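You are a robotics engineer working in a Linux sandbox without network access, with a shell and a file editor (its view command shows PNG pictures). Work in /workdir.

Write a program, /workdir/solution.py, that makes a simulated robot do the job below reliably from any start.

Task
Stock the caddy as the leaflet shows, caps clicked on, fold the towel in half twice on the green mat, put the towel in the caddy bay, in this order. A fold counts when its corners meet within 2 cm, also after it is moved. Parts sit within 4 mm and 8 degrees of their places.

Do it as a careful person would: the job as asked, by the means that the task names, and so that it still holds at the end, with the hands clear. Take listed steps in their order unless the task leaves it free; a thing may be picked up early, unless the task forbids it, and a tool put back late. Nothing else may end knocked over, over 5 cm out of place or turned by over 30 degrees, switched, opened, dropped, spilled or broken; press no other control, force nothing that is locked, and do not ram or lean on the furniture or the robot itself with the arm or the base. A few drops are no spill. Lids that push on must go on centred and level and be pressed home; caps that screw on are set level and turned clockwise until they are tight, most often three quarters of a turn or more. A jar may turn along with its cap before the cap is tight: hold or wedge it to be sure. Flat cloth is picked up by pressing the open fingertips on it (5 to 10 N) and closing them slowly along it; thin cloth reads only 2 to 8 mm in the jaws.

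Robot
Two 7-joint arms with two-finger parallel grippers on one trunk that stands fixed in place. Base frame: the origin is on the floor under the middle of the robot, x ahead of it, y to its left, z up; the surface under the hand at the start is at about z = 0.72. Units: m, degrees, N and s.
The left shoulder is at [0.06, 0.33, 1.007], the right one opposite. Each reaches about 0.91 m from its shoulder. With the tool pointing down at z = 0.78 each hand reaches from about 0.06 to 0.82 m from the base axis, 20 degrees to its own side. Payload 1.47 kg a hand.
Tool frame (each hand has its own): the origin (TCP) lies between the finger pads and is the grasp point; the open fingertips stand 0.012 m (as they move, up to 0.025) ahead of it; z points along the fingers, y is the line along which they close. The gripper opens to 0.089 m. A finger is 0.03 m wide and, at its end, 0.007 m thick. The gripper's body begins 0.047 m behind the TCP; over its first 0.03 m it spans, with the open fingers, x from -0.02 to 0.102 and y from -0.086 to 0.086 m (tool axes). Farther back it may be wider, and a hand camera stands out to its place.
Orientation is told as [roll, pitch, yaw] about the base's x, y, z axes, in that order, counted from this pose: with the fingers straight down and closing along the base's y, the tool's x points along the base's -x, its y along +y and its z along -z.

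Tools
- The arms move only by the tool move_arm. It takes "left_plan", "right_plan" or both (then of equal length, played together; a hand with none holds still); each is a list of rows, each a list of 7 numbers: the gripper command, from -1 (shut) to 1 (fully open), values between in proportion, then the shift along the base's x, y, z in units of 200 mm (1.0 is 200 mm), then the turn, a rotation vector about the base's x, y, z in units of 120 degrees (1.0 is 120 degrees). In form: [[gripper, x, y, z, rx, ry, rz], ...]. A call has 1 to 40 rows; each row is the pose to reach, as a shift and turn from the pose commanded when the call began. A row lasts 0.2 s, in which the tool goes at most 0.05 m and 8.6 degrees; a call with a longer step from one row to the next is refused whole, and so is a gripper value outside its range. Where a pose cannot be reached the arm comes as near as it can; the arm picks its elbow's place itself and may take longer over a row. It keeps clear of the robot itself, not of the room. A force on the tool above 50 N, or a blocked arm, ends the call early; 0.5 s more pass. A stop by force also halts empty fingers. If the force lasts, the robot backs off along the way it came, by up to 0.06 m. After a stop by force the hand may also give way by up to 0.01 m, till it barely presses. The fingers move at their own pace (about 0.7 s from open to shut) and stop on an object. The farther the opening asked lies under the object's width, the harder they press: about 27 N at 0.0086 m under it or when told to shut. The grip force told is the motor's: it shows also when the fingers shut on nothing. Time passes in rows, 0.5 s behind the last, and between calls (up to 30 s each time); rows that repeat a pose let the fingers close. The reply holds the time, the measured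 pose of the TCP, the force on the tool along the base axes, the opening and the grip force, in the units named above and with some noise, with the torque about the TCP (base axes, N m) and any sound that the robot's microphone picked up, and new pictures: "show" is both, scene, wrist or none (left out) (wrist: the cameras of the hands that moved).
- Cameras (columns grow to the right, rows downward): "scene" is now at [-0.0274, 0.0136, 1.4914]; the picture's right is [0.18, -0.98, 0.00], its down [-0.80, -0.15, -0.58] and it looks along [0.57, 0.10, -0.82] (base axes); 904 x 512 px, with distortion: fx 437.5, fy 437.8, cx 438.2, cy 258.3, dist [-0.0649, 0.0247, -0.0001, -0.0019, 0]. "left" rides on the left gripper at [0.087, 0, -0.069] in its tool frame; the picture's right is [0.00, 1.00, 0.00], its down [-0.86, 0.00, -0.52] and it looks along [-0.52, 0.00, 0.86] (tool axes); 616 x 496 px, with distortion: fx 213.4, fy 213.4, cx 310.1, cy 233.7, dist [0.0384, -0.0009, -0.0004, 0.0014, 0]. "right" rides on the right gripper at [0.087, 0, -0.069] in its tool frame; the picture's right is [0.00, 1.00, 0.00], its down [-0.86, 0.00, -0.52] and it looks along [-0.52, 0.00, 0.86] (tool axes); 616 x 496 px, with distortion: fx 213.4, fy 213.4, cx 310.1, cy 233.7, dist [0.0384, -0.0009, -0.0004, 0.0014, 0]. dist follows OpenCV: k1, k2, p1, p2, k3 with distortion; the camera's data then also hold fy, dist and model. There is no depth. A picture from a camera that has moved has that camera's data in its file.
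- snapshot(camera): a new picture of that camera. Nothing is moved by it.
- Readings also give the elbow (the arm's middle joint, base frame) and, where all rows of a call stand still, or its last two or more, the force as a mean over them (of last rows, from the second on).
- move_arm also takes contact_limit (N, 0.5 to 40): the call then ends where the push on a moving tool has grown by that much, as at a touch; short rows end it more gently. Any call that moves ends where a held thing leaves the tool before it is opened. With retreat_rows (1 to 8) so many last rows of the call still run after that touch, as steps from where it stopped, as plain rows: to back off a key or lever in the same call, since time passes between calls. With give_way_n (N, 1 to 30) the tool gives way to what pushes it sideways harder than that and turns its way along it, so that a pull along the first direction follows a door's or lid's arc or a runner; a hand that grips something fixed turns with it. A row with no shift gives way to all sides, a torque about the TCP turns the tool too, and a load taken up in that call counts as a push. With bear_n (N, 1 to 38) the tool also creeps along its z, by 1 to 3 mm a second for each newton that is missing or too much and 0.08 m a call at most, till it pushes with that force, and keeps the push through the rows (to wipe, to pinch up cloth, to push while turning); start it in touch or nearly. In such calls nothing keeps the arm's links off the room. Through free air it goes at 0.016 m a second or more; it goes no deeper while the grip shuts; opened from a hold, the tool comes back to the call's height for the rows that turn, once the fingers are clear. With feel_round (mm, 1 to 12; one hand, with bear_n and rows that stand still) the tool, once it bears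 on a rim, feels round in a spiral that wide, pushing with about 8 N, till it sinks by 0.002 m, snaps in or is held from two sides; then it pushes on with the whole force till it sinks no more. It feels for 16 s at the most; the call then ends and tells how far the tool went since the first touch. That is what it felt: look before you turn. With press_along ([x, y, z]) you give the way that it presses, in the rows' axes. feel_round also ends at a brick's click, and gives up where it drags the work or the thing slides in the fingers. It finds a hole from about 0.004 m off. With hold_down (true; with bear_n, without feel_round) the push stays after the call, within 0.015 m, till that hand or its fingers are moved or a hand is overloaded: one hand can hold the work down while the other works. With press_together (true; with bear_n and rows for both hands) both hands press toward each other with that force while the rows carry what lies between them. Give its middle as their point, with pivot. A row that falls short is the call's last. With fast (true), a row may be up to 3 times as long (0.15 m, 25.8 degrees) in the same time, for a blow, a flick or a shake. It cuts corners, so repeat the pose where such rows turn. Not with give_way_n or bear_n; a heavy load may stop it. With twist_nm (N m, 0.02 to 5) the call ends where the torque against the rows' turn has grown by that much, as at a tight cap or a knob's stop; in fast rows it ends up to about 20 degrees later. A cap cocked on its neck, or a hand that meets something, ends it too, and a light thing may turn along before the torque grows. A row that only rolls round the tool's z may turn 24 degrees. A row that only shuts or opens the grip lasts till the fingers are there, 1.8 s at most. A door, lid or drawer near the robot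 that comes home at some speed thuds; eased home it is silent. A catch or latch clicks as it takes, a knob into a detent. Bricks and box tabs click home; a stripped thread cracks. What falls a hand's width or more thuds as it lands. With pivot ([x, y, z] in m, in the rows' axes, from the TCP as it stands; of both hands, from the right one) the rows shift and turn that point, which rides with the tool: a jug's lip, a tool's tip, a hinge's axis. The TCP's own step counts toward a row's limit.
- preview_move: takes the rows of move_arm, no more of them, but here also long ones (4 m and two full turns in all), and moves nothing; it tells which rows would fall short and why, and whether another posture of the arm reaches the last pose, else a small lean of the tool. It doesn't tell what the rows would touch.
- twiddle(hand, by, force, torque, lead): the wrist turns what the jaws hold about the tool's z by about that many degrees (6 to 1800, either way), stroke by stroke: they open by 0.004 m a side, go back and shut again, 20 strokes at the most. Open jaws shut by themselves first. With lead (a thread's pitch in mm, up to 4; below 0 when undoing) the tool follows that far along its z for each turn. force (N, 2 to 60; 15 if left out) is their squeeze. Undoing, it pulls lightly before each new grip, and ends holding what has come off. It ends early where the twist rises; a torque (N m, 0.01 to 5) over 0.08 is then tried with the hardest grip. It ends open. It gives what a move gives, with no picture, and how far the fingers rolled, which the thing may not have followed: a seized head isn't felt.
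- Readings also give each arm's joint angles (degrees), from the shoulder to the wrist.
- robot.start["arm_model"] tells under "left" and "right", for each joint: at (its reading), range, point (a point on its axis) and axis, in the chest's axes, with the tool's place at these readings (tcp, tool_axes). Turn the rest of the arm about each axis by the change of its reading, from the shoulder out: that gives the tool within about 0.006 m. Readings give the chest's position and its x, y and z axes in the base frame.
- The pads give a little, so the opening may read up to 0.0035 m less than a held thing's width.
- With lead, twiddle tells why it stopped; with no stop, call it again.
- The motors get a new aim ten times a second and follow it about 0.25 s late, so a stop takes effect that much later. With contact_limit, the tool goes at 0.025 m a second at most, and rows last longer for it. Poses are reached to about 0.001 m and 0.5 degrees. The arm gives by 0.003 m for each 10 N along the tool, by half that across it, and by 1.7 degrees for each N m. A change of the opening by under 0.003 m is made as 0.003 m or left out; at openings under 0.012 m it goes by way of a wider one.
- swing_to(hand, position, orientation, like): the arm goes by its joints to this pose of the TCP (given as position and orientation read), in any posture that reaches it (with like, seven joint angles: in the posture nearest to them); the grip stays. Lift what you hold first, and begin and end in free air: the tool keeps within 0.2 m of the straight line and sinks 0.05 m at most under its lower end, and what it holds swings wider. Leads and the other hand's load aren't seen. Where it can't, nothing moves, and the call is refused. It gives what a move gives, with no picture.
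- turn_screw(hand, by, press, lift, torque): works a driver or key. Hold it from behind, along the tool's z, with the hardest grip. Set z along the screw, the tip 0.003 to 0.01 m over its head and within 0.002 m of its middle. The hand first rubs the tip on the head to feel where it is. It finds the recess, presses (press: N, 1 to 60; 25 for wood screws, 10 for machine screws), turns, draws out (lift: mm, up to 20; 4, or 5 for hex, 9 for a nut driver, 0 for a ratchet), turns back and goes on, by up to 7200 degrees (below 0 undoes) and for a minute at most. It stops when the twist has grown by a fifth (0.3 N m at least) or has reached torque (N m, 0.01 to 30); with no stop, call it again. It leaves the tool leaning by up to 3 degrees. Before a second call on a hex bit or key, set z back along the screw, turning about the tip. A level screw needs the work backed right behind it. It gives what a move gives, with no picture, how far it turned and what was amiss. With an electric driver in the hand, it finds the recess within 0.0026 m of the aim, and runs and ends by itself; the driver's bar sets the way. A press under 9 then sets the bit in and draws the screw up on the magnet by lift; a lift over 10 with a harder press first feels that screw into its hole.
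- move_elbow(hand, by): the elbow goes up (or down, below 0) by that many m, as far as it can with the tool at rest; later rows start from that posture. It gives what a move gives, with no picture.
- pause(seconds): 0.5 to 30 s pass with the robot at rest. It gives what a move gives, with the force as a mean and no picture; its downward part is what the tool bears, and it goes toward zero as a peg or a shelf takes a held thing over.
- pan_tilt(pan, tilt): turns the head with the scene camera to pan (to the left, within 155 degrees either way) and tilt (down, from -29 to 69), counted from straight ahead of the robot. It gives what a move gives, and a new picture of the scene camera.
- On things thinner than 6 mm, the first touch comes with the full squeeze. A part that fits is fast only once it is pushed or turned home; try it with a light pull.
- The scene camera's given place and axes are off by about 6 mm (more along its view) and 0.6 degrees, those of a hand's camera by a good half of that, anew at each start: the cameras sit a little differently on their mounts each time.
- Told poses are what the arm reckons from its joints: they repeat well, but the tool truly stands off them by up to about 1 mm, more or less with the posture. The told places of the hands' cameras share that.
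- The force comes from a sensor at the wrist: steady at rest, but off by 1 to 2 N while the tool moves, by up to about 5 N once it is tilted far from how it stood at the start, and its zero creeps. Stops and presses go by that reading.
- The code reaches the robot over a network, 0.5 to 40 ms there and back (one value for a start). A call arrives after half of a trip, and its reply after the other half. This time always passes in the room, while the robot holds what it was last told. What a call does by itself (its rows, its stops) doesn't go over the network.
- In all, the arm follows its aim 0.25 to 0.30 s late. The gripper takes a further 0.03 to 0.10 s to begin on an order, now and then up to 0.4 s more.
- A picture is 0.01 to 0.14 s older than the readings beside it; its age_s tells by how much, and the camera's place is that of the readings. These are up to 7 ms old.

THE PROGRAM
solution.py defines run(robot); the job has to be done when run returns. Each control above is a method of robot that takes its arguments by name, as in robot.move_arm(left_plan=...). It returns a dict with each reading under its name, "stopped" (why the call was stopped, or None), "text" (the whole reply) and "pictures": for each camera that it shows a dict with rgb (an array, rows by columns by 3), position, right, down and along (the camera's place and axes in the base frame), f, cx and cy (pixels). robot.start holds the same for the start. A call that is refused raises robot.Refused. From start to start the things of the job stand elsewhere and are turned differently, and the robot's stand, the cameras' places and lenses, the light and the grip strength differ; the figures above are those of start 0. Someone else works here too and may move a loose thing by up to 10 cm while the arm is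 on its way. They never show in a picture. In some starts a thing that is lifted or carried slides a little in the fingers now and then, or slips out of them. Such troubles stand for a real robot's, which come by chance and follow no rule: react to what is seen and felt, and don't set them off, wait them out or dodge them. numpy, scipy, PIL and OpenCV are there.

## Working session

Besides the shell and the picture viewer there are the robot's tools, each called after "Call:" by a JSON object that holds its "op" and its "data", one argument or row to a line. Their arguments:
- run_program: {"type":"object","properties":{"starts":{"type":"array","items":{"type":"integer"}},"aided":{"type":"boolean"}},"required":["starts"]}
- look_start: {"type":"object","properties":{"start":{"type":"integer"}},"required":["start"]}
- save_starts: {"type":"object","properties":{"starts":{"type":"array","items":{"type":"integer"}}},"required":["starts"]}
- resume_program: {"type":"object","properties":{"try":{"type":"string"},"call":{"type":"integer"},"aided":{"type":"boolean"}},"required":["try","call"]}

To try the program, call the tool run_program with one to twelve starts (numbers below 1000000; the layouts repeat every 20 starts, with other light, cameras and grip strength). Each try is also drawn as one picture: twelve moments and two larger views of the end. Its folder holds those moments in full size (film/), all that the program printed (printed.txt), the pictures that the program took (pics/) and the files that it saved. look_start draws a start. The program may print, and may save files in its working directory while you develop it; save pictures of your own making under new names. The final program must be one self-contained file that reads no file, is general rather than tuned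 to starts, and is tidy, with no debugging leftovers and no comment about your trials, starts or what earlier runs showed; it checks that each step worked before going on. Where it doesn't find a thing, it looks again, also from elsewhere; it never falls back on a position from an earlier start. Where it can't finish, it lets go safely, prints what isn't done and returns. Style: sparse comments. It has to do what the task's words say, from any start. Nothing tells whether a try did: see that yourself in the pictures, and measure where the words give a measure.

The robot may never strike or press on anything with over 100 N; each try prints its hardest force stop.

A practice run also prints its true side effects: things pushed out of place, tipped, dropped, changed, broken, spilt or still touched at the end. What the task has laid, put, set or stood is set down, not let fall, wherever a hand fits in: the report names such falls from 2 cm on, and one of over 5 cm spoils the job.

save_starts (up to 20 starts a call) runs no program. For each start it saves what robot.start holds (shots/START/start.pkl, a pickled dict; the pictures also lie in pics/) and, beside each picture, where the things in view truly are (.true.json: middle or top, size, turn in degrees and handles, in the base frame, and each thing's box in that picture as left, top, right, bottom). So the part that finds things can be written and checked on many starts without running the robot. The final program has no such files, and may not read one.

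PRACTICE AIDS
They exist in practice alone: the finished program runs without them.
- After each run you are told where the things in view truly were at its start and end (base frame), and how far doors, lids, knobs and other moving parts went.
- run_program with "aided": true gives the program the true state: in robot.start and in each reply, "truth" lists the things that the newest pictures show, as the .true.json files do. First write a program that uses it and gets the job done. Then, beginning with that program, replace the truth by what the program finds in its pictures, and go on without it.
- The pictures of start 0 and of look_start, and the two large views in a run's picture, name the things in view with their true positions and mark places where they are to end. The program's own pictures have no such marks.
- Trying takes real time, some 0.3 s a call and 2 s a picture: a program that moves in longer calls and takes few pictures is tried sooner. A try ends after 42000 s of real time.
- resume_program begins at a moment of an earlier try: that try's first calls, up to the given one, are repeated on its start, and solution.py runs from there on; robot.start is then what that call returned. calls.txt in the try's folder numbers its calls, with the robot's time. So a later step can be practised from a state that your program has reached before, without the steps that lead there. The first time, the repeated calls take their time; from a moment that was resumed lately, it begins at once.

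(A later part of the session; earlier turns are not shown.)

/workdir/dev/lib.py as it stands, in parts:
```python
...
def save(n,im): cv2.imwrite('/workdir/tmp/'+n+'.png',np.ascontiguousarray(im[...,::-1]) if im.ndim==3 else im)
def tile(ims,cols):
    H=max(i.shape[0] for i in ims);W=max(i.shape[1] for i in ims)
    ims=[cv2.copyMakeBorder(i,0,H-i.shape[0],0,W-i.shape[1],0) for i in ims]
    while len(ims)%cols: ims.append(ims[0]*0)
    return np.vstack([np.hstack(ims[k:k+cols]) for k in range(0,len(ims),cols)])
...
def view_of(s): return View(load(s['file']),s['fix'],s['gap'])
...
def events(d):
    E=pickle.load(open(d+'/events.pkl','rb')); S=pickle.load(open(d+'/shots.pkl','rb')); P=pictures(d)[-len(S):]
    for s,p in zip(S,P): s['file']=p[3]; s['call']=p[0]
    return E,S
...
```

View /workdir/tmp/a.png

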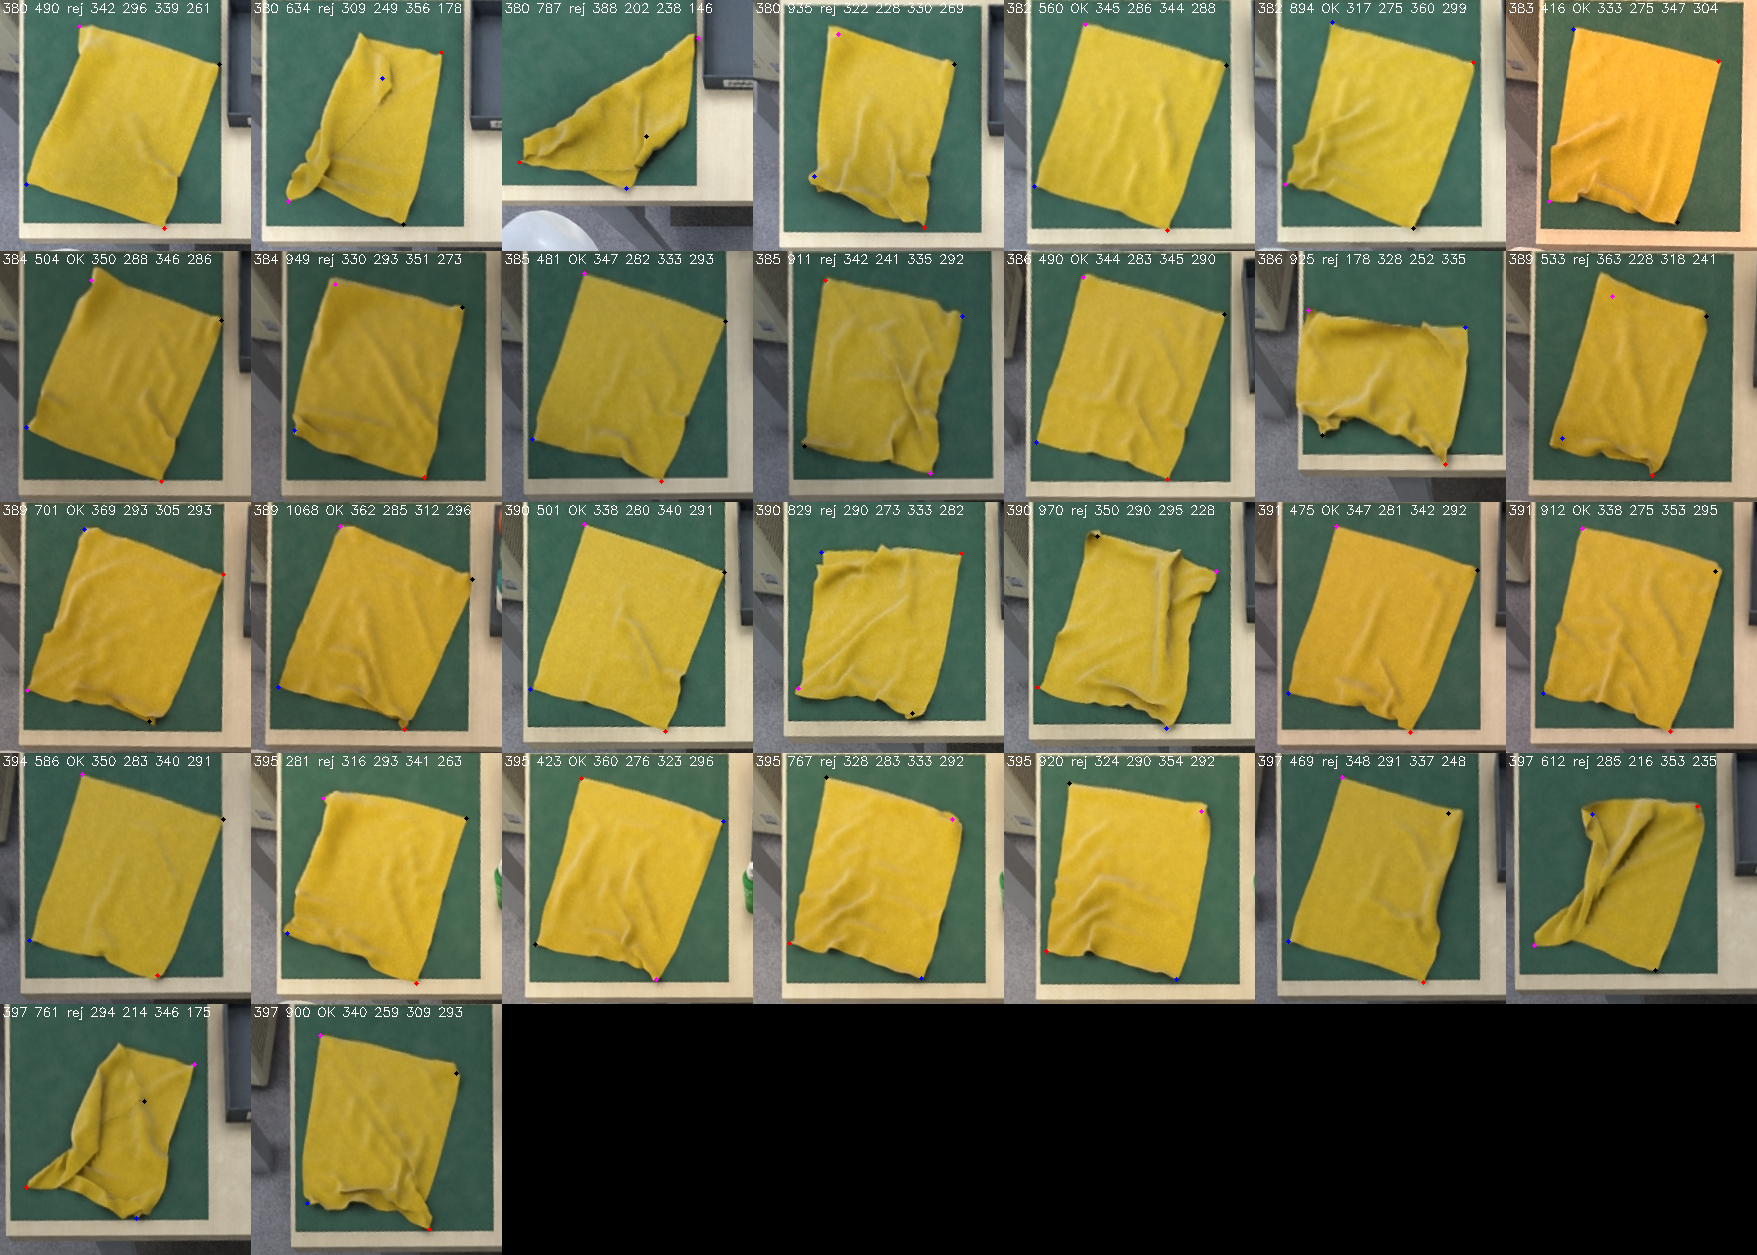

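```bash
cd /workdir; for d in runs/055_start* runs/056_start*; do echo ${d##*start} $(awk '/^STEP/{n++} n==1 && /span/{printf "%s %s%s | ", $2,$3,$4} n==1&&/seams/{printf "%s%s %s ", $3,$5,$6} n==1&&/tail/{printf "t%s ", $2} n==2&&/quad/{sub(/.*sides/,""); print; exit}' $d/log.txt | cut -c1-190); done; echo; grep -v "^  seen\|foot over" runs/056_start383/log.txt | awk '/STOCKED/{exit} {print}' | cut -c1-170 | tail -32; echo; awk '/STOCKED/{exit} {print}' runs/056_start395/log.txt | cut -c1-200
```

```text
360 t0.38 t0.408 0.441 [0.0024,0.002] | 15,69} right 0.24 [0.0024,0.002] | [0.344 0.287 0.341 0.29 ] skew 0.012 gaps [0.005 0.001 0.004 0.009] filled 1.001
362 t0.406 t0.412 0.44 [0.0023,0.0023] | 17,38} right 0.234 [0.0023,0.0029] | [0.35 0.278 0.331 0.292] skew 0.027 gaps [0.007 0.006 0.009 0.008] filled 0.997
363 t0.401 t0.355 t0.347 t0.4 0.449 [0.0021,0.0032] | 11,4} right 0.23 [0.0021,0.0024] | [0.359 0.296 0.34 0.243] skew 0.011 gaps [0.009 0.011 0.01 0.003] filled 0.990
364 t0.389 t0.401 0.439 [0.0028,0.0099] | 16,40} right 0.232 [0.0028,0.0028] | [0.347 0.289 0.306 0.265] skew 0.068 gaps [0.002 0.018 0.008 0.008] filled 0.992
365 t0.4 t0.41 0.437 [0.0023,0.0023] | 9,8} left 0.284 [0.0026,0.0023] | [0.279 0.327 0.291 0.357] skew 0.023 gaps [0.013 0.001 0.015 0.017] filled 0.974
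366 t0.341 t0.36 t0.356 t0.36 [0.077 0.29 0.167 0.379] skew 0.004 gaps [0. 0.003 0.031 0.003] filled 0.989
369 t0.194 t0.339 t0.323 t0.345 [0.146 0.283 0.133 0.323] skew 0.078 gaps [0.001 0.014 0.006 0.017] filled 0.977
370 t0.387 t0.404 [0.178 0.139 0.252 0.136] skew 0.047 gaps [0.021 0.025 0.018 0.021] filled 0.903
371 t0.392 t0.409 0.441 [0.0023,0.0091] | 10,44} right 0.236 [0.0023,0.0027] | [0.361 0.287 0.308 0.291] skew 0.050 gaps [0.006 0.014 0.008 0.017] filled 0.994
375 t0.264 t0.412 0.434 [0.002,0.0029] | 14,49} right 0.226 [0.002,0.0029] | [0.324 0.285 0.349 0.272] skew 0.038 gaps [0.007 0.002 0.013 0.005] filled 0.991
377 t0.409 t0.414 0.445 [0.0025,0.002] | 9,23} right 0.232 [0.0025,0.0032] | [0.361 0.278 0.317 0.294] skew 0.044 gaps [0.007 0.024 0.006 0.009] filled 0.983
378 t0.393 t0.406 0.434 [0.0024,0.002] | 8,12} right 0.227 [0.0024,0.0028] | [0.345 0.275 0.352 0.288] skew 0.022 gaps [0.005 0.004 0.005 0.008] filled 1.008
380 t0.392 t0.401 0.452 [0.0026,0.0096] | 11,28} right 0.24 [0.0026,0.0026] | [0.342 0.296 0.339 0.261] skew 0.034 gaps [0.004 0.01 0.003 0.003] filled 0.994
382 t0.401 t0.412 0.443 [0.0023,0.0021] | 5,7} right 0.234 [0.0023,0.0023] | [0.345 0.286 0.344 0.288] skew 0.016 gaps [0.01 0.012 0.004 0.004] filled 0.999
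383 t0.405 t0.422 0.442 [0.0024,0.0024] | 32,18} left 0.24 [0.0024,0.0024] | [0.333 0.275 0.347 0.304] skew 0.029 gaps [0.012 0.001 0.017 0.007] filled 0.999
384 t0.405 t0.412 0.437 [0.0021,0.0025] | 8,21} right 0.23 [0.0021,0.0025] | [0.35 0.288 0.346 0.286] skew 0.021 gaps [0.008 0.015 0.003 0.008] filled 0.992
385 t0.407 t0.411 0.438 [0.0023,0.0023] | 8,14} right 0.235 [0.0023,0.0032] | [0.347 0.282 0.333 0.293] skew 0.028 gaps [0.005 0.01 0.006 0.01 ] filled 0.994
386 t0.389 t0.405 0.437 [0.0026,0.0026] | 6,12} right 0.229 [0.0026,0.0032] | [0.344 0.283 0.345 0.29 ] skew 0.016 gaps [0.005 0.005 0.004 0.006] filled 0.998
389 t0.176 t0.389 0.409 [0.004,0.0024] | 18,28} right 0.178 [0.004,0.0036] | [0.363 0.228 0.318 0.241] skew 0.010 gaps [0.007 0.005 0.003 0.015] filled 1.003
390 t0.385 t0.397 0.444 [0.0029,0.0092] | 15,31} right 0.235 [0.0029,0.0023] | [0.338 0.28 0.34 0.291] skew 0.010 gaps [0.005 0.002 0.001 0.009] filled 0.998
391 t0.39 t0.406 0.438 [0.0026,0.0026] | 10,31} right 0.228 [0.0026,0.0029] | [0.347 0.281 0.342 0.292] skew 0.026 gaps [0.004 0.009 0.011 0.007] filled 0.991
394 t0.406 t0.415 0.445 [0.0029,0.0029] | 8,13} right 0.237 [0.0029,0.0032] | [0.35 0.283 0.34 0.291] skew 0.021 gaps [0.006 0.013 0.01 0.006] filled 0.996
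395 t0.264 t0.401 0.433 [0.002,0.0023] | 15,19} right 0.234 [0.002,0.0023] | [0.316 0.293 0.341 0.263] skew 0.014 gaps [0.02 0.006 0.006 0.007] filled 0.995
397 t0.395 t0.411 0.437 [0.0029,0.0021] | 9,45} right 0.226 [0.0029,0.0023] | [0.348 0.291 0.337 0.248] skew 0.005 gaps [0.002 0.013 0.003 0.003] filled 0.992

caddy [ 0.6404 -0.1956] 356.43 0.870294451713562 0.6825396825396826 [0.0031, 0.0028, 0.0006, 0.0022, -0.002, -0.0026] 24.7
 found can [-0.2 3.6 0.5 tilt 0] [0. 0. 1.] 0.92
plan pot pitch 0 foot [0.    0.    0.063] -165 -165 [ 0.704 -0.339  0.725] [0. 0. 1.]
plan can pitch 30 foot [-0.054  0.     0.104] -165 -165 [ 0.708 -0.269  0.725] [0. 0. 1.]
  ## MOVED pot [0.439, -0.258, 0.761] -> [0.706, -0.339, 0.766] tilt 0 yaw 18.0 18.0 between 41.0 59.0
plan lid pitch -15 foot [0.005 0.    0.029] -195 -225 [ 0.704 -0.339  0.796] [0. 0. 1.]
  ## MOVED can [0.468, -0.001, 0.8] -> [0.71, -0.267, 0.806] tilt 0 yaw 73.0 74.0 between 59.9 80.1
MISSED the lid did not go in
caddy again [2.2 3.9] 0.17 0.4192592592592593
plan lid pitch -15 foot [0.005 0.    0.029] -195 -225 [ 0.706 -0.335  0.796] [0. 0. 1.]
   !! 152.6 ['the right tool went since the first touch: [0.0029, -0.0056, -0.0104]', 'stopped in row 3 (right hand): it sank and bears again, or is held from two sides; 
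   felt r t152.6 z0.8232 F[-0.5, 0.1, 2.0] o0.0492 g22.0 ['the right tool went since the first touch: [0.0029, -0.0056, -0.0104]', 'stopped in row 3 (right hand): it sank
    pushed [ 1.2  0.3 -1.7] [-8.3  1.2 23.8] 1
plan red cap pitch 15 foot [-0.007  0.     0.041] -180 -180 [ 0.71  -0.265  0.865] [0. 0. 1.]
  ## MOVED lid [0.33, -0.345, 0.728] -> [0.708, -0.339, 0.804] tilt 0 yaw -176.0 152.0 between 131.6 167.2
   !! 194.2 ['stopped in row 2 (right hand): the arm was blocked; the commanded pose is now the measured one'] [[9, 38, -5, 72, 3, 68, 4]]
    pushed [ 1.8  0.2 -0.4] [-1.4 -0.2  4.7] 0
    pushed [ 0.9  0.  -1.5] [-9.3 -1.4 46.3] 0
   !! 221.2 ['stopped in row 2 (right hand): the arm was blocked; the commanded pose is now the measured one'] [[9, 38, -5, 72, 3, 68, 4]]
    pushed [ 1.3  0.6 -0.2] [-2.  -0.2  5.6] 0
   !! 235.3 ['stopped in row 2 (right hand): the arm was blocked; the commanded pose is now the measured one'] [[9, 38, -5, 72, 3, 68, 5]]
    pushed [ 0.8  0.3 -0.2] [-1.9 -0.4  5.6] 0
FAILED the red cap did not click on

caddy [ 0.6507 -0.1253] -1.94 0.8523418307304382 0.7609977324263039 [-0.0005, -0.0038, 0.0092, 0.0117, -0.0111, 0.0006] 24.7
 found can [-0.9 -0.3 0.5 tilt 0] [0. 0. 1.] 0.9
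 found green bottle [-0.7 3.5 0.0 tilt 0] [0. 0. 1.] 0.95
 found pot [-5.3 -9.5 0.0 tilt 0] [0. 0. 1.] 0.61
 guess pot [-143.8 -40.0 -16.0 tilt 0] 0.91
 inspected pot [-135.2 -95.6 0.0 tilt 0] [0. 0. 1.] 0.16
 guess pot [121.1 197.6 -16.8 tilt 0] 0.87
 inspected pot [154.6 201.7 -9.9 tilt 0] [-0.07 -0.98  0.2 ] 0.29
 guess pot [-32.9 271.2 -16.0 tilt 0] 0.77
 inspected pot [-36.6 293.6 -29.2 tilt 0] [-0.94  0.01  0.33] 0.32
FAILED the pot was not found
```

```bash
cd /workdir; cat src/30_parts.py | sed -n 1,305p; awk '/STOCKED/{exit} {print}' runs/056_start383/log.txt | grep "seen\|foot over" | cut -c1-150
```

```text
# ---------------------------------------------------------------- the parts

COLOURS = ('red', 'orange', 'yellow', 'green', 'teal', 'blue', 'white', 'dark', 'wood', 'metal')
HUES = {'red': (358, 11, 0.3), 'orange': (20, 7, 0.62), 'yellow': (46, 8, 0.58), 'green': (127, 19, 0.33),
        'teal': (180, 14, 0.35), 'blue': (222, 15, 0.42)}
WOOD = np.array([0.86, 0.78, 0.62])


class Shape:
    """A round part: outline points (height, radius in mm) with the colour from each point to the next."""

    def __init__(self, *outline):
        self.z, self.r = (np.array([point[k] for point in outline]) / 1000 for k in (0, 1))
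        self.colours = [COLOURS.index(point[2]) for point in outline]
        self.height, self.radius = self.z[-1], self.r.max()
        self.main = max(set(self.colours) - {COLOURS.index('metal')},
                        key=lambda c: np.diff(self.z)[np.array(self.colours[:-1]) == c].sum())

    def radius_at(self, z):
        return np.interp(z, self.z + np.arange(len(self.z)) * 1e-7, self.r)


def spray_bottle(colour):
    return Shape((0, 19, colour), (72, 19, colour), (82, 11, 'white'), (82, 10.5, 'white'), (92, 10.5, 'white'),
                 (92, 6.5, 'white'), (104, 6.5, 'white'))


def plain_cap(colour, height=27, radius=13.3):
    return Shape((0, radius, colour), (height, radius, colour))


SHAPES = {
    'can': Shape((0, 26, 'metal'), (40, 26, 'red'), (112, 26, 'metal'), (122, 26, 'metal'), (133, 19, 'metal'),
                 (140, 10.5, 'white'), (149, 10.5, 'white'), (149, 6.5, 'white'), (161, 6.5, 'white')),
    'blue bottle': spray_bottle('blue'),
    'green bottle': spray_bottle('green'),
    'pot': Shape((0, 25, 'white'), (68, 25, 'white'), (72, 22, 'white'), (82, 22, 'white')),
    'remover': Shape((0, 14, 'orange'), (55, 14, 'orange'), (61, 9, 'dark'), (75, 9, 'dark')),
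    'swab tube': Shape((0, 14, 'yellow'), (65, 14, 'white'), (65, 14.3, 'white'), (78, 14.3, 'white')),
    'brush': Shape((0, 11.7, 'dark'), (45, 11.7, 'metal'), (57, 11.7, 'dark'), (57, 10, 'dark'), (76, 12.7, 'dark'),
                   (80, 11, 'dark')),
    'lid': plain_cap('teal', 17, 25),
    'red cap': plain_cap('red'),
    'blue cap': plain_cap('blue'),
    'green cap': plain_cap('green'),
}


class Body:
    """A part at a pose: the middle of its foot and the direction of its axis."""

    def __init__(self, name, foot, axis=UP):
        self.name, self.shape = name, SHAPES[name]
        self.foot, self.axis = np.array(foot, float), unit(axis)

    def point(self, height):
        return self.foot + self.axis * height

    @property
    def middle(self):
        return self.point(self.shape.height / 2)

    @property
    def upright(self):
        return bool(self.axis[2] > 0.97)

    @property
    def top(self):
        """The height of its highest point."""
        return self.middle[2] + abs(self.axis[2]) * self.shape.height / 2 + np.linalg.norm(self.axis[:2]) * self.shape.radius

    def upended(self):
        return Body(self.name, self.point(self.shape.height), -self.axis)

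    def like(self, before):
        """A cap shows no difference between its ends, so one that has not moved keeps the sense that it had."""
        plain = len(self.shape.z) == 2 and np.linalg.norm(self.middle - before.middle) < 0.02
        return self.upended() if plain and self.axis @ before.axis < -0.5 else self

    def frame(self, eye):
        """Axes (toward the eye, across, along) and the eye's distance from and along the axis."""
        offset = eye - self.foot
        along = offset @ self.axis
        out = offset - along * self.axis + 1e-6 * np.cross(self.axis, [0.3, 0.5, 0.7])
        return np.array([unit(out), np.cross(self.axis, unit(out)), self.axis]), np.linalg.norm(out), along


def ramp(value, low, high):
    return np.clip((value - low) / (high - low), 0, 1)


def balanced(view, wood_points):
    """The picture scaled so that the table top, seen at most of the given points, has a fixed colour."""
    image = cv2.GaussianBlur(view.rgb.astype(np.float32), (0, 0), 0.7) + 1
    pixels = view.project(wood_points)
    seen = view.sample(image, wood_points)[in_sight(view, pixels)]
    seen = seen[(seen[:, 0] > 0.9 * seen[:, 2]) & (seen[:, 2] > 0.5 * seen[:, 0]) & (seen[:, 0] > 0.9 * seen[:, 1])]
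    if len(seen) < 30:
        return image / 255
    bright = seen.sum(1)
    wood = np.median(seen[bright > 0.85 * np.percentile(bright, 85)], 0)
    return image * (WOOD / wood).astype(np.float32)


def paint(view, wood_points):
    """Add to a view how much each pixel looks like each colour, and its edge tensor."""
    image = balanced(view, wood_points)
    hue, sat, val = cv2.split(cv2.cvtColor(image, cv2.COLOR_RGB2HSV))
    maps = {name: ramp(np.abs(wrap(hue - mean)), width + 5, width - 2) * ramp(sat, least - 0.08, least + 0.05)
            * ramp(val, 0.06, 0.12) for name, (mean, width, least) in HUES.items()}
    warm = np.abs(wrap(hue - 35)) < 25
    maps['white'] = np.where(warm, ramp(sat, 0.2, 0.13), ramp(sat, 0.26, 0.18)) * ramp(val, 0.36, 0.5)
    maps['dark'] = ramp(val, 0.5, 0.4) * np.where(warm, ramp(sat, 0.6, 0.5), ramp(sat, 0.3, 0.18))
    maps['wood'] = warm * ramp(sat, 0.13, 0.2) * ramp(sat, 0.52, 0.44) * ramp(val, 0.4, 0.5)
    maps['metal'] = ramp(sat, 0.5, 0.35)
    view.maps = np.dstack([maps[name] for name in COLOURS]).astype(np.float32)
    root = np.sqrt(image)
    dx, dy = (cv2.Sobel(root, cv2.CV_32F, *order, scale=1 / 8) for order in ((1, 0), (0, 1)))
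    view.edges = np.dstack([(dx * dx).sum(2), (dx * dy).sum(2), (dy * dy).sum(2)])
    return view


def draw(view, body, labels, first):
    """Paint a body into a label picture, with first + its colours' numbers."""
    shape = body.shape
    axes, _, along = body.frame(view.pos)
    ring = np.array([toward(a) for a in range(0, 360, 10)]) @ axes[:2]
    rings = [np.round(view.project(body.point(z) + r * ring) * 16).astype(np.int32) for z, r in zip(shape.z, shape.r)]
    for k in sorted(range(len(rings) - 1), key=lambda k: -abs(shape.z[k:k + 2].mean() - along)):
        cv2.fillConvexPoly(labels, cv2.convexHull(np.vstack(rings[k:k + 2])), first + shape.colours[k], shift=4)


def silhouette(view, body, others):
    """Label picture: 1 + colour on the body, 100 and more where others hide it."""
    labels = np.zeros(view.rgb.shape[:2], np.uint8)
    draw(view, body, labels, 1)
    for other in others:
        stacked = np.linalg.norm((other.middle - body.middle)[:2]) < 0.01
        if (other.top > body.top if stacked else
                np.linalg.norm((other.middle - view.pos)[:2]) < np.linalg.norm((body.middle - view.pos)[:2])):
            if ((np.array([other.foot, other.point(other.shape.height)]) - view.pos) @ view.axes[2]).min() > 0.03:
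                draw(view, other, labels, 100)
    return labels


def outline(view, body, others):
    """Visible points on a body's outline and colour borders, with their normals in the picture."""
    shape = body.shape
    axes, out, along = body.frame(view.pos)
    points, tangents = [], []
    for z, r in zip(shape.z, shape.r):
        for angle in np.linspace(0, 360, int(2 * math.pi * r / 0.002), endpoint=False):
            points.append([*(r * toward(angle)), z])
            tangents.append([*toward(angle + 90), 0])
    for z in np.arange(0.001, shape.height, 0.002):
        r = shape.radius_at(z)
        slope = (shape.radius_at(z + 1e-5) - r) / 1e-5
        cosine = (r + slope * (along - z)) / out
        for side in (-1, 1) if abs(cosine) < 1 else ():
            way = toward(side * math.degrees(math.acos(cosine)))
            points.append([*(r * way), z])
            tangents.append([*(slope * way), 1])
    points = body.foot + np.array(points) @ axes
    pixels = view.project(points)
    run = view.project(points + 1e-4 * np.array(tangents) @ axes) - pixels
    normals = run[:, ::-1] * [1, -1] / np.maximum(np.linalg.norm(run, axis=1), 1e-9)[:, None]
    keep = in_sight(view, pixels)
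    points, pixels, normals = points[keep], pixels[keep], normals[keep]
    labels = silhouette(view, body, others)
    one, two = (labels[tuple(np.round(pixels + side * normals).astype(int).T[::-1])] for side in (-1.8, 1.8))
    keep = (one != two) & (np.maximum(one, two) < 100)
    return points[keep], normals[keep]


def edge_fit(views, body, others, shifts, turns=None):
    """Of the body's poses after small shifts (and turns about its middle), the one that lies best on edges."""
    turns = np.zeros_like(shifts) if turns is None else turns
    middle = body.middle
    total, count = np.zeros(len(shifts)), 0
    for view in views:
        points, normals = outline(view, body, others)
        if len(points) < 10:
            continue
        tensor = view.sample(view.edges, points + shifts[:, None] + np.cross(turns[:, None], points - middle))
        x, y = normals.T
        across = tensor[..., 0] * x * x + 2 * tensor[..., 1] * x * y + tensor[..., 2] * y * y
        strength = np.sqrt(np.maximum(1.5 * across - 0.5 * (tensor[..., 0] + tensor[..., 2]), 0))
        total += (strength / (strength + 0.06)).sum(1)
        count += len(points)
    if not count:
        return body, 0.0
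    best = total.argmax()
    turn = Rot.from_rotvec(turns[best])
    return Body(body.name, middle + shifts[best] + turn.apply(body.foot - middle), turn.apply(body.axis)), total[best] / count


def settle(views, body, others, reach):
    """Fit an upright body sideways."""
    quality = 0.0
    for half, step in ((reach, 0.001), (0.0012, 0.0002)):
        body, quality = edge_fit(views, body, others, level_grid((0, 0), half, step, 0).reshape(-1, 3))
    return body, quality


def body_distance(points, body):
    local = points - body.foot
    height = local @ body.axis
    out = np.sqrt(np.maximum((local ** 2).sum(-1) - height ** 2, 0))
    levels = np.unique(np.r_[body.shape.z, (body.shape.z[1:] + body.shape.z[:-1]) / 2])
    radii = body.shape.radius_at(levels - 1e-6)
    steps = [(z, r) for z, r in zip(levels, radii) if r > radii[levels > z].max(initial=0)]
    return np.min([np.hypot(np.maximum(out - r, 0), np.maximum(np.maximum(height - z, -height), 0)) for z, r in steps], 0)


def apart(body, other):
    return body_distance(np.linspace(body.foot, body.point(body.shape.height), 9), other).min() - body.shape.radius


def likeness(views, body, others):
    """How well the colours on and around a body agree with it (up to 1), and on how many pixels."""
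    total = weight = pixels = 0
    for view in views:
        if (body.foot - view.pos) @ view.axes[2] < 0.03:
            continue
        labels = silhouette(view, body, others)
        own = ((labels > 0) & (labels < 100)).astype(np.uint8)
        rim = cv2.dilate(own, np.ones((7, 7), np.uint8)) & ~cv2.dilate(own, np.ones((3, 3), np.uint8)) & (labels == 0)
        inner, outer = (np.argwhere(mask) for mask in (own & (labels != 1 + COLOURS.index('metal')), rim))
        inner, outer = (tuple(p[in_sight(view, p[:, ::-1])].T) for p in (inner, outer))
        if len(inner[0]) < 25 or len(outer[0]) < 10:
            continue
        colours = labels[inner].astype(int) - 1
        main = max(set(body.shape.colours) - {COLOURS.index('metal')}, key=lambda c: (colours == c).sum())
        size = math.sqrt(len(colours))
        total += size * (view.maps[(*inner, colours)].mean() - 0.8 * view.maps[outer][:, main].mean())
        weight += size
        pixels += len(colours)
    return total / max(weight, 1), pixels


def tumble(views, body, others):
    """Fit a body that may lie at any slant."""
    dice = np.random.default_rng(0)
    quality = 0.0
    for size in (0.006, 0.004, 0.0025, 0.0015, 0.0008):
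        shifts, turns = dice.normal(size=(2, 1200, 3)) * [1, 1, 0.6] * size * (np.arange(1200) > 0)[:, None]
        body, quality = edge_fit(views, body, others, shifts, turns * 1.5 / body.shape.height)
    return body, quality


def votes(views, name, feet, axis):
    """Rough likeness of a part with its foot at each of many places."""
    shape = SHAPES[name]
    probes = []
    for z in np.linspace(0.1, 0.9, 5) * shape.height:
        r, colour = shape.radius_at(z), shape.colours[np.searchsorted(shape.z, z) - 1]
        if COLOURS[colour] != 'metal':
            probes += [(*(r * toward(a)), z, colour, 1) for a in (-50, 0, 50)]
            probes += [(0, side * (r + 0.006), z, colour, -0.7) for side in (-1, 1)]
    top, colour = shape.r[-1], shape.colours[-1]
    if axis[2]:
        probes += [(*(0.6 * top * toward(a)), shape.height, colour, 1) for a in range(0, 360, 72)]
        probes += [(*((top + 0.007) * toward(a)), shape.height, colour, -0.7) for a in (-90, -135, 180, 135, 90)]
        probes += [(*((shape.r[0] + 0.007) * toward(a)), 0, COLOURS.index('wood'), 0.6) for a in (-90, -45, 0, 45, 90)]
    else:
        probes += [(0, 0, z, shape.main, -2) for z in (-0.015, shape.height + 0.015)]
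    out, across, along, colours, weights = np.array(probes).T
    total, count = np.zeros(len(feet)), np.zeros(len(feet))
    for view in views:
        seen = in_sight(view, view.project(feet + axis * shape.height / 2))
        if not seen.any():
            continue
        side = np.cross(axis, view.pos - feet[seen])
        side /= np.linalg.norm(side, axis=1)[:, None] + 1e-9
        points = (feet[seen, None] + np.cross(side, axis)[:, None] * out[:, None] + side[:, None] * across[:, None]
                  + axis * along[:, None])
        x, y = np.clip(np.round(view.project(points)), 0, np.array(view.rgb.shape[1::-1]) - 1).astype(int).transpose(2, 0, 1)
        total[seen] += view.maps[y, x, colours.astype(int)] @ weights / weights.clip(0).sum()
        count[seen] += 1
    return total / (count + 0.6)


def find_part(views, name, spots, others, lying=False):
    """The best pose for a part on one of the spots beside the others, and how well it fits (0.8 and more is good)."""
    shape = SHAPES[name]
    middles = spots + UP * (shape.radius if lying else shape.height / 2)
    for other in others:
        middles = middles[body_distance(np.minimum(middles, [9, 9, other.middle[2]]), other) > min(shape.radius, shape.height / 2) - 0.004]
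    if lying:
        middles = middles[np.max([view.sample(view.maps[..., shape.main], middles[:, None])[:, 0] for view in views], 0) > 0.1]
    axes = [at(toward(a), 0) for a in range(0, 360, 15)] if lying else [UP]
    score = np.array([votes(views, name, middles - axis * shape.height / 2, axis) for axis in axes])
    best, best_fit = None, 0.0
    for _ in range(4):
        if score.max(initial=0) < 0.12:
            break
        k, i = np.unravel_index(score.argmax(), score.shape)
        score[np.ix_(np.array(axes) @ axes[k] > 0.7, np.linalg.norm(middles - middles[i], axis=1) < 0.02)] = 0
        body = Body(name, middles[i] - axes[k] * shape.height / 2, axes[k])
        body, quality = tumble(views, body, others) if lying else settle(views, body, others, 0.007)
        fit = quality + likeness(views, body, others)[0]
        if fit > best_fit:
            best, best_fit = body, fit
    return best, best_fit
  seen [-0.4 0.6 0.0 tilt 0] 0.48 0.66 40.1
  seen [-0.6 0.8 0.0 tilt 0] 0.47 0.63 41.0
   foot over goal [ 1.1 -0.  -1.9]
   foot over goal [ 1.1 -0.  -1.9]
  seen [-0.6 -0.6 0.5 tilt 0] 0.44 0.94 59.0
  seen [-0.4 -0.4 0.5 tilt 0] 0.47 0.95 59.9
   foot over goal [-0.7 -0.3 -1.5]
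   foot over goal [-0.7 -0.3 -1.5]
  seen [0.8 2.0 0.5 tilt 0] 0.53 0.55 80.1
  seen [0.6 1.6 0.5 tilt 0] 0.53 0.42 80.9
   foot over goal [ 0.5  0.5 15.7]
   foot over goal [ 0.5  0.5 15.7]
   foot over goal [-1.8 -0.2  0.4]
  seen [0.3 -0.0 0.5 tilt 0] 0.54 0.63 130.7
  seen [0.5 0.2 0.5 tilt 0] 0.54 0.65 131.6
   foot over goal [0.4 0.5 9.3]
   foot over goal [ 3.4 -4.5 -1.6]
  seen [0.7 -1.0 0.5 tilt 0] 0.61 0.72 167.2
  seen [0.5 -1.0 0.5 tilt 0] 0.61 0.72 168.0
   foot over goal [1.3 0.1 7.7]
   foot over goal [1.3 0.1 7.7]
```

```bash
cd /workdir/dev; cat > t83.py <<'E'
exec(open('/workdir/dev/lib.py').read())
E,S=events('/workdir/runs/056_start395')
ims=[view_of(s).rgb for s in S[8:11]]
E,S=events('/workdir/runs/056_start383')
k=[i for i,s in enumerate(S) if s['camera']=='right']
print([(i,s['camera'],s['call']) for i,s in enumerate(S[:40])])
ims+=[view_of(S[i]).rgb for i in (3,12,14)]
save('a',tile(ims,3))
E
python3 t83.py
```

```text
[(0, 'scene', 3), (1, 'right', 6), (2, 'right', 8), (3, 'right', 10), (4, 'right', 12), (5, 'right', 14), (6, 'right', 16), (7, 'right', 18), (8, 'right', 20), (9, 'right', 22), (10, 'right', 24), (11, 'right', 26), (12, 'right', 28), (13, 'right', 36), (14, 'right', 38), (15, 'right', 46), (16, 'right', 48), (17, 'right', 59), (18, 'right', 61), (19, 'right', 63), (20, 'right', 65), (21, 'right', 67), (22, 'right', 69), (23, 'right', 73), (24, 'right', 75), (25, 'right', 91), (26, 'right', 93), (27, 'scene', 152), (28, 'left', 154), (29, 'left', 156), (30, 'left', 158), (31, 'right', 162), (32, 'right', 164), (33, 'right', 166), (34, 'scene', 176), (35, 'left', 180), (36, 'scene', 189), (37, 'left', 195), (38, 'scene', 205), (39, 'right', 209)]
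```

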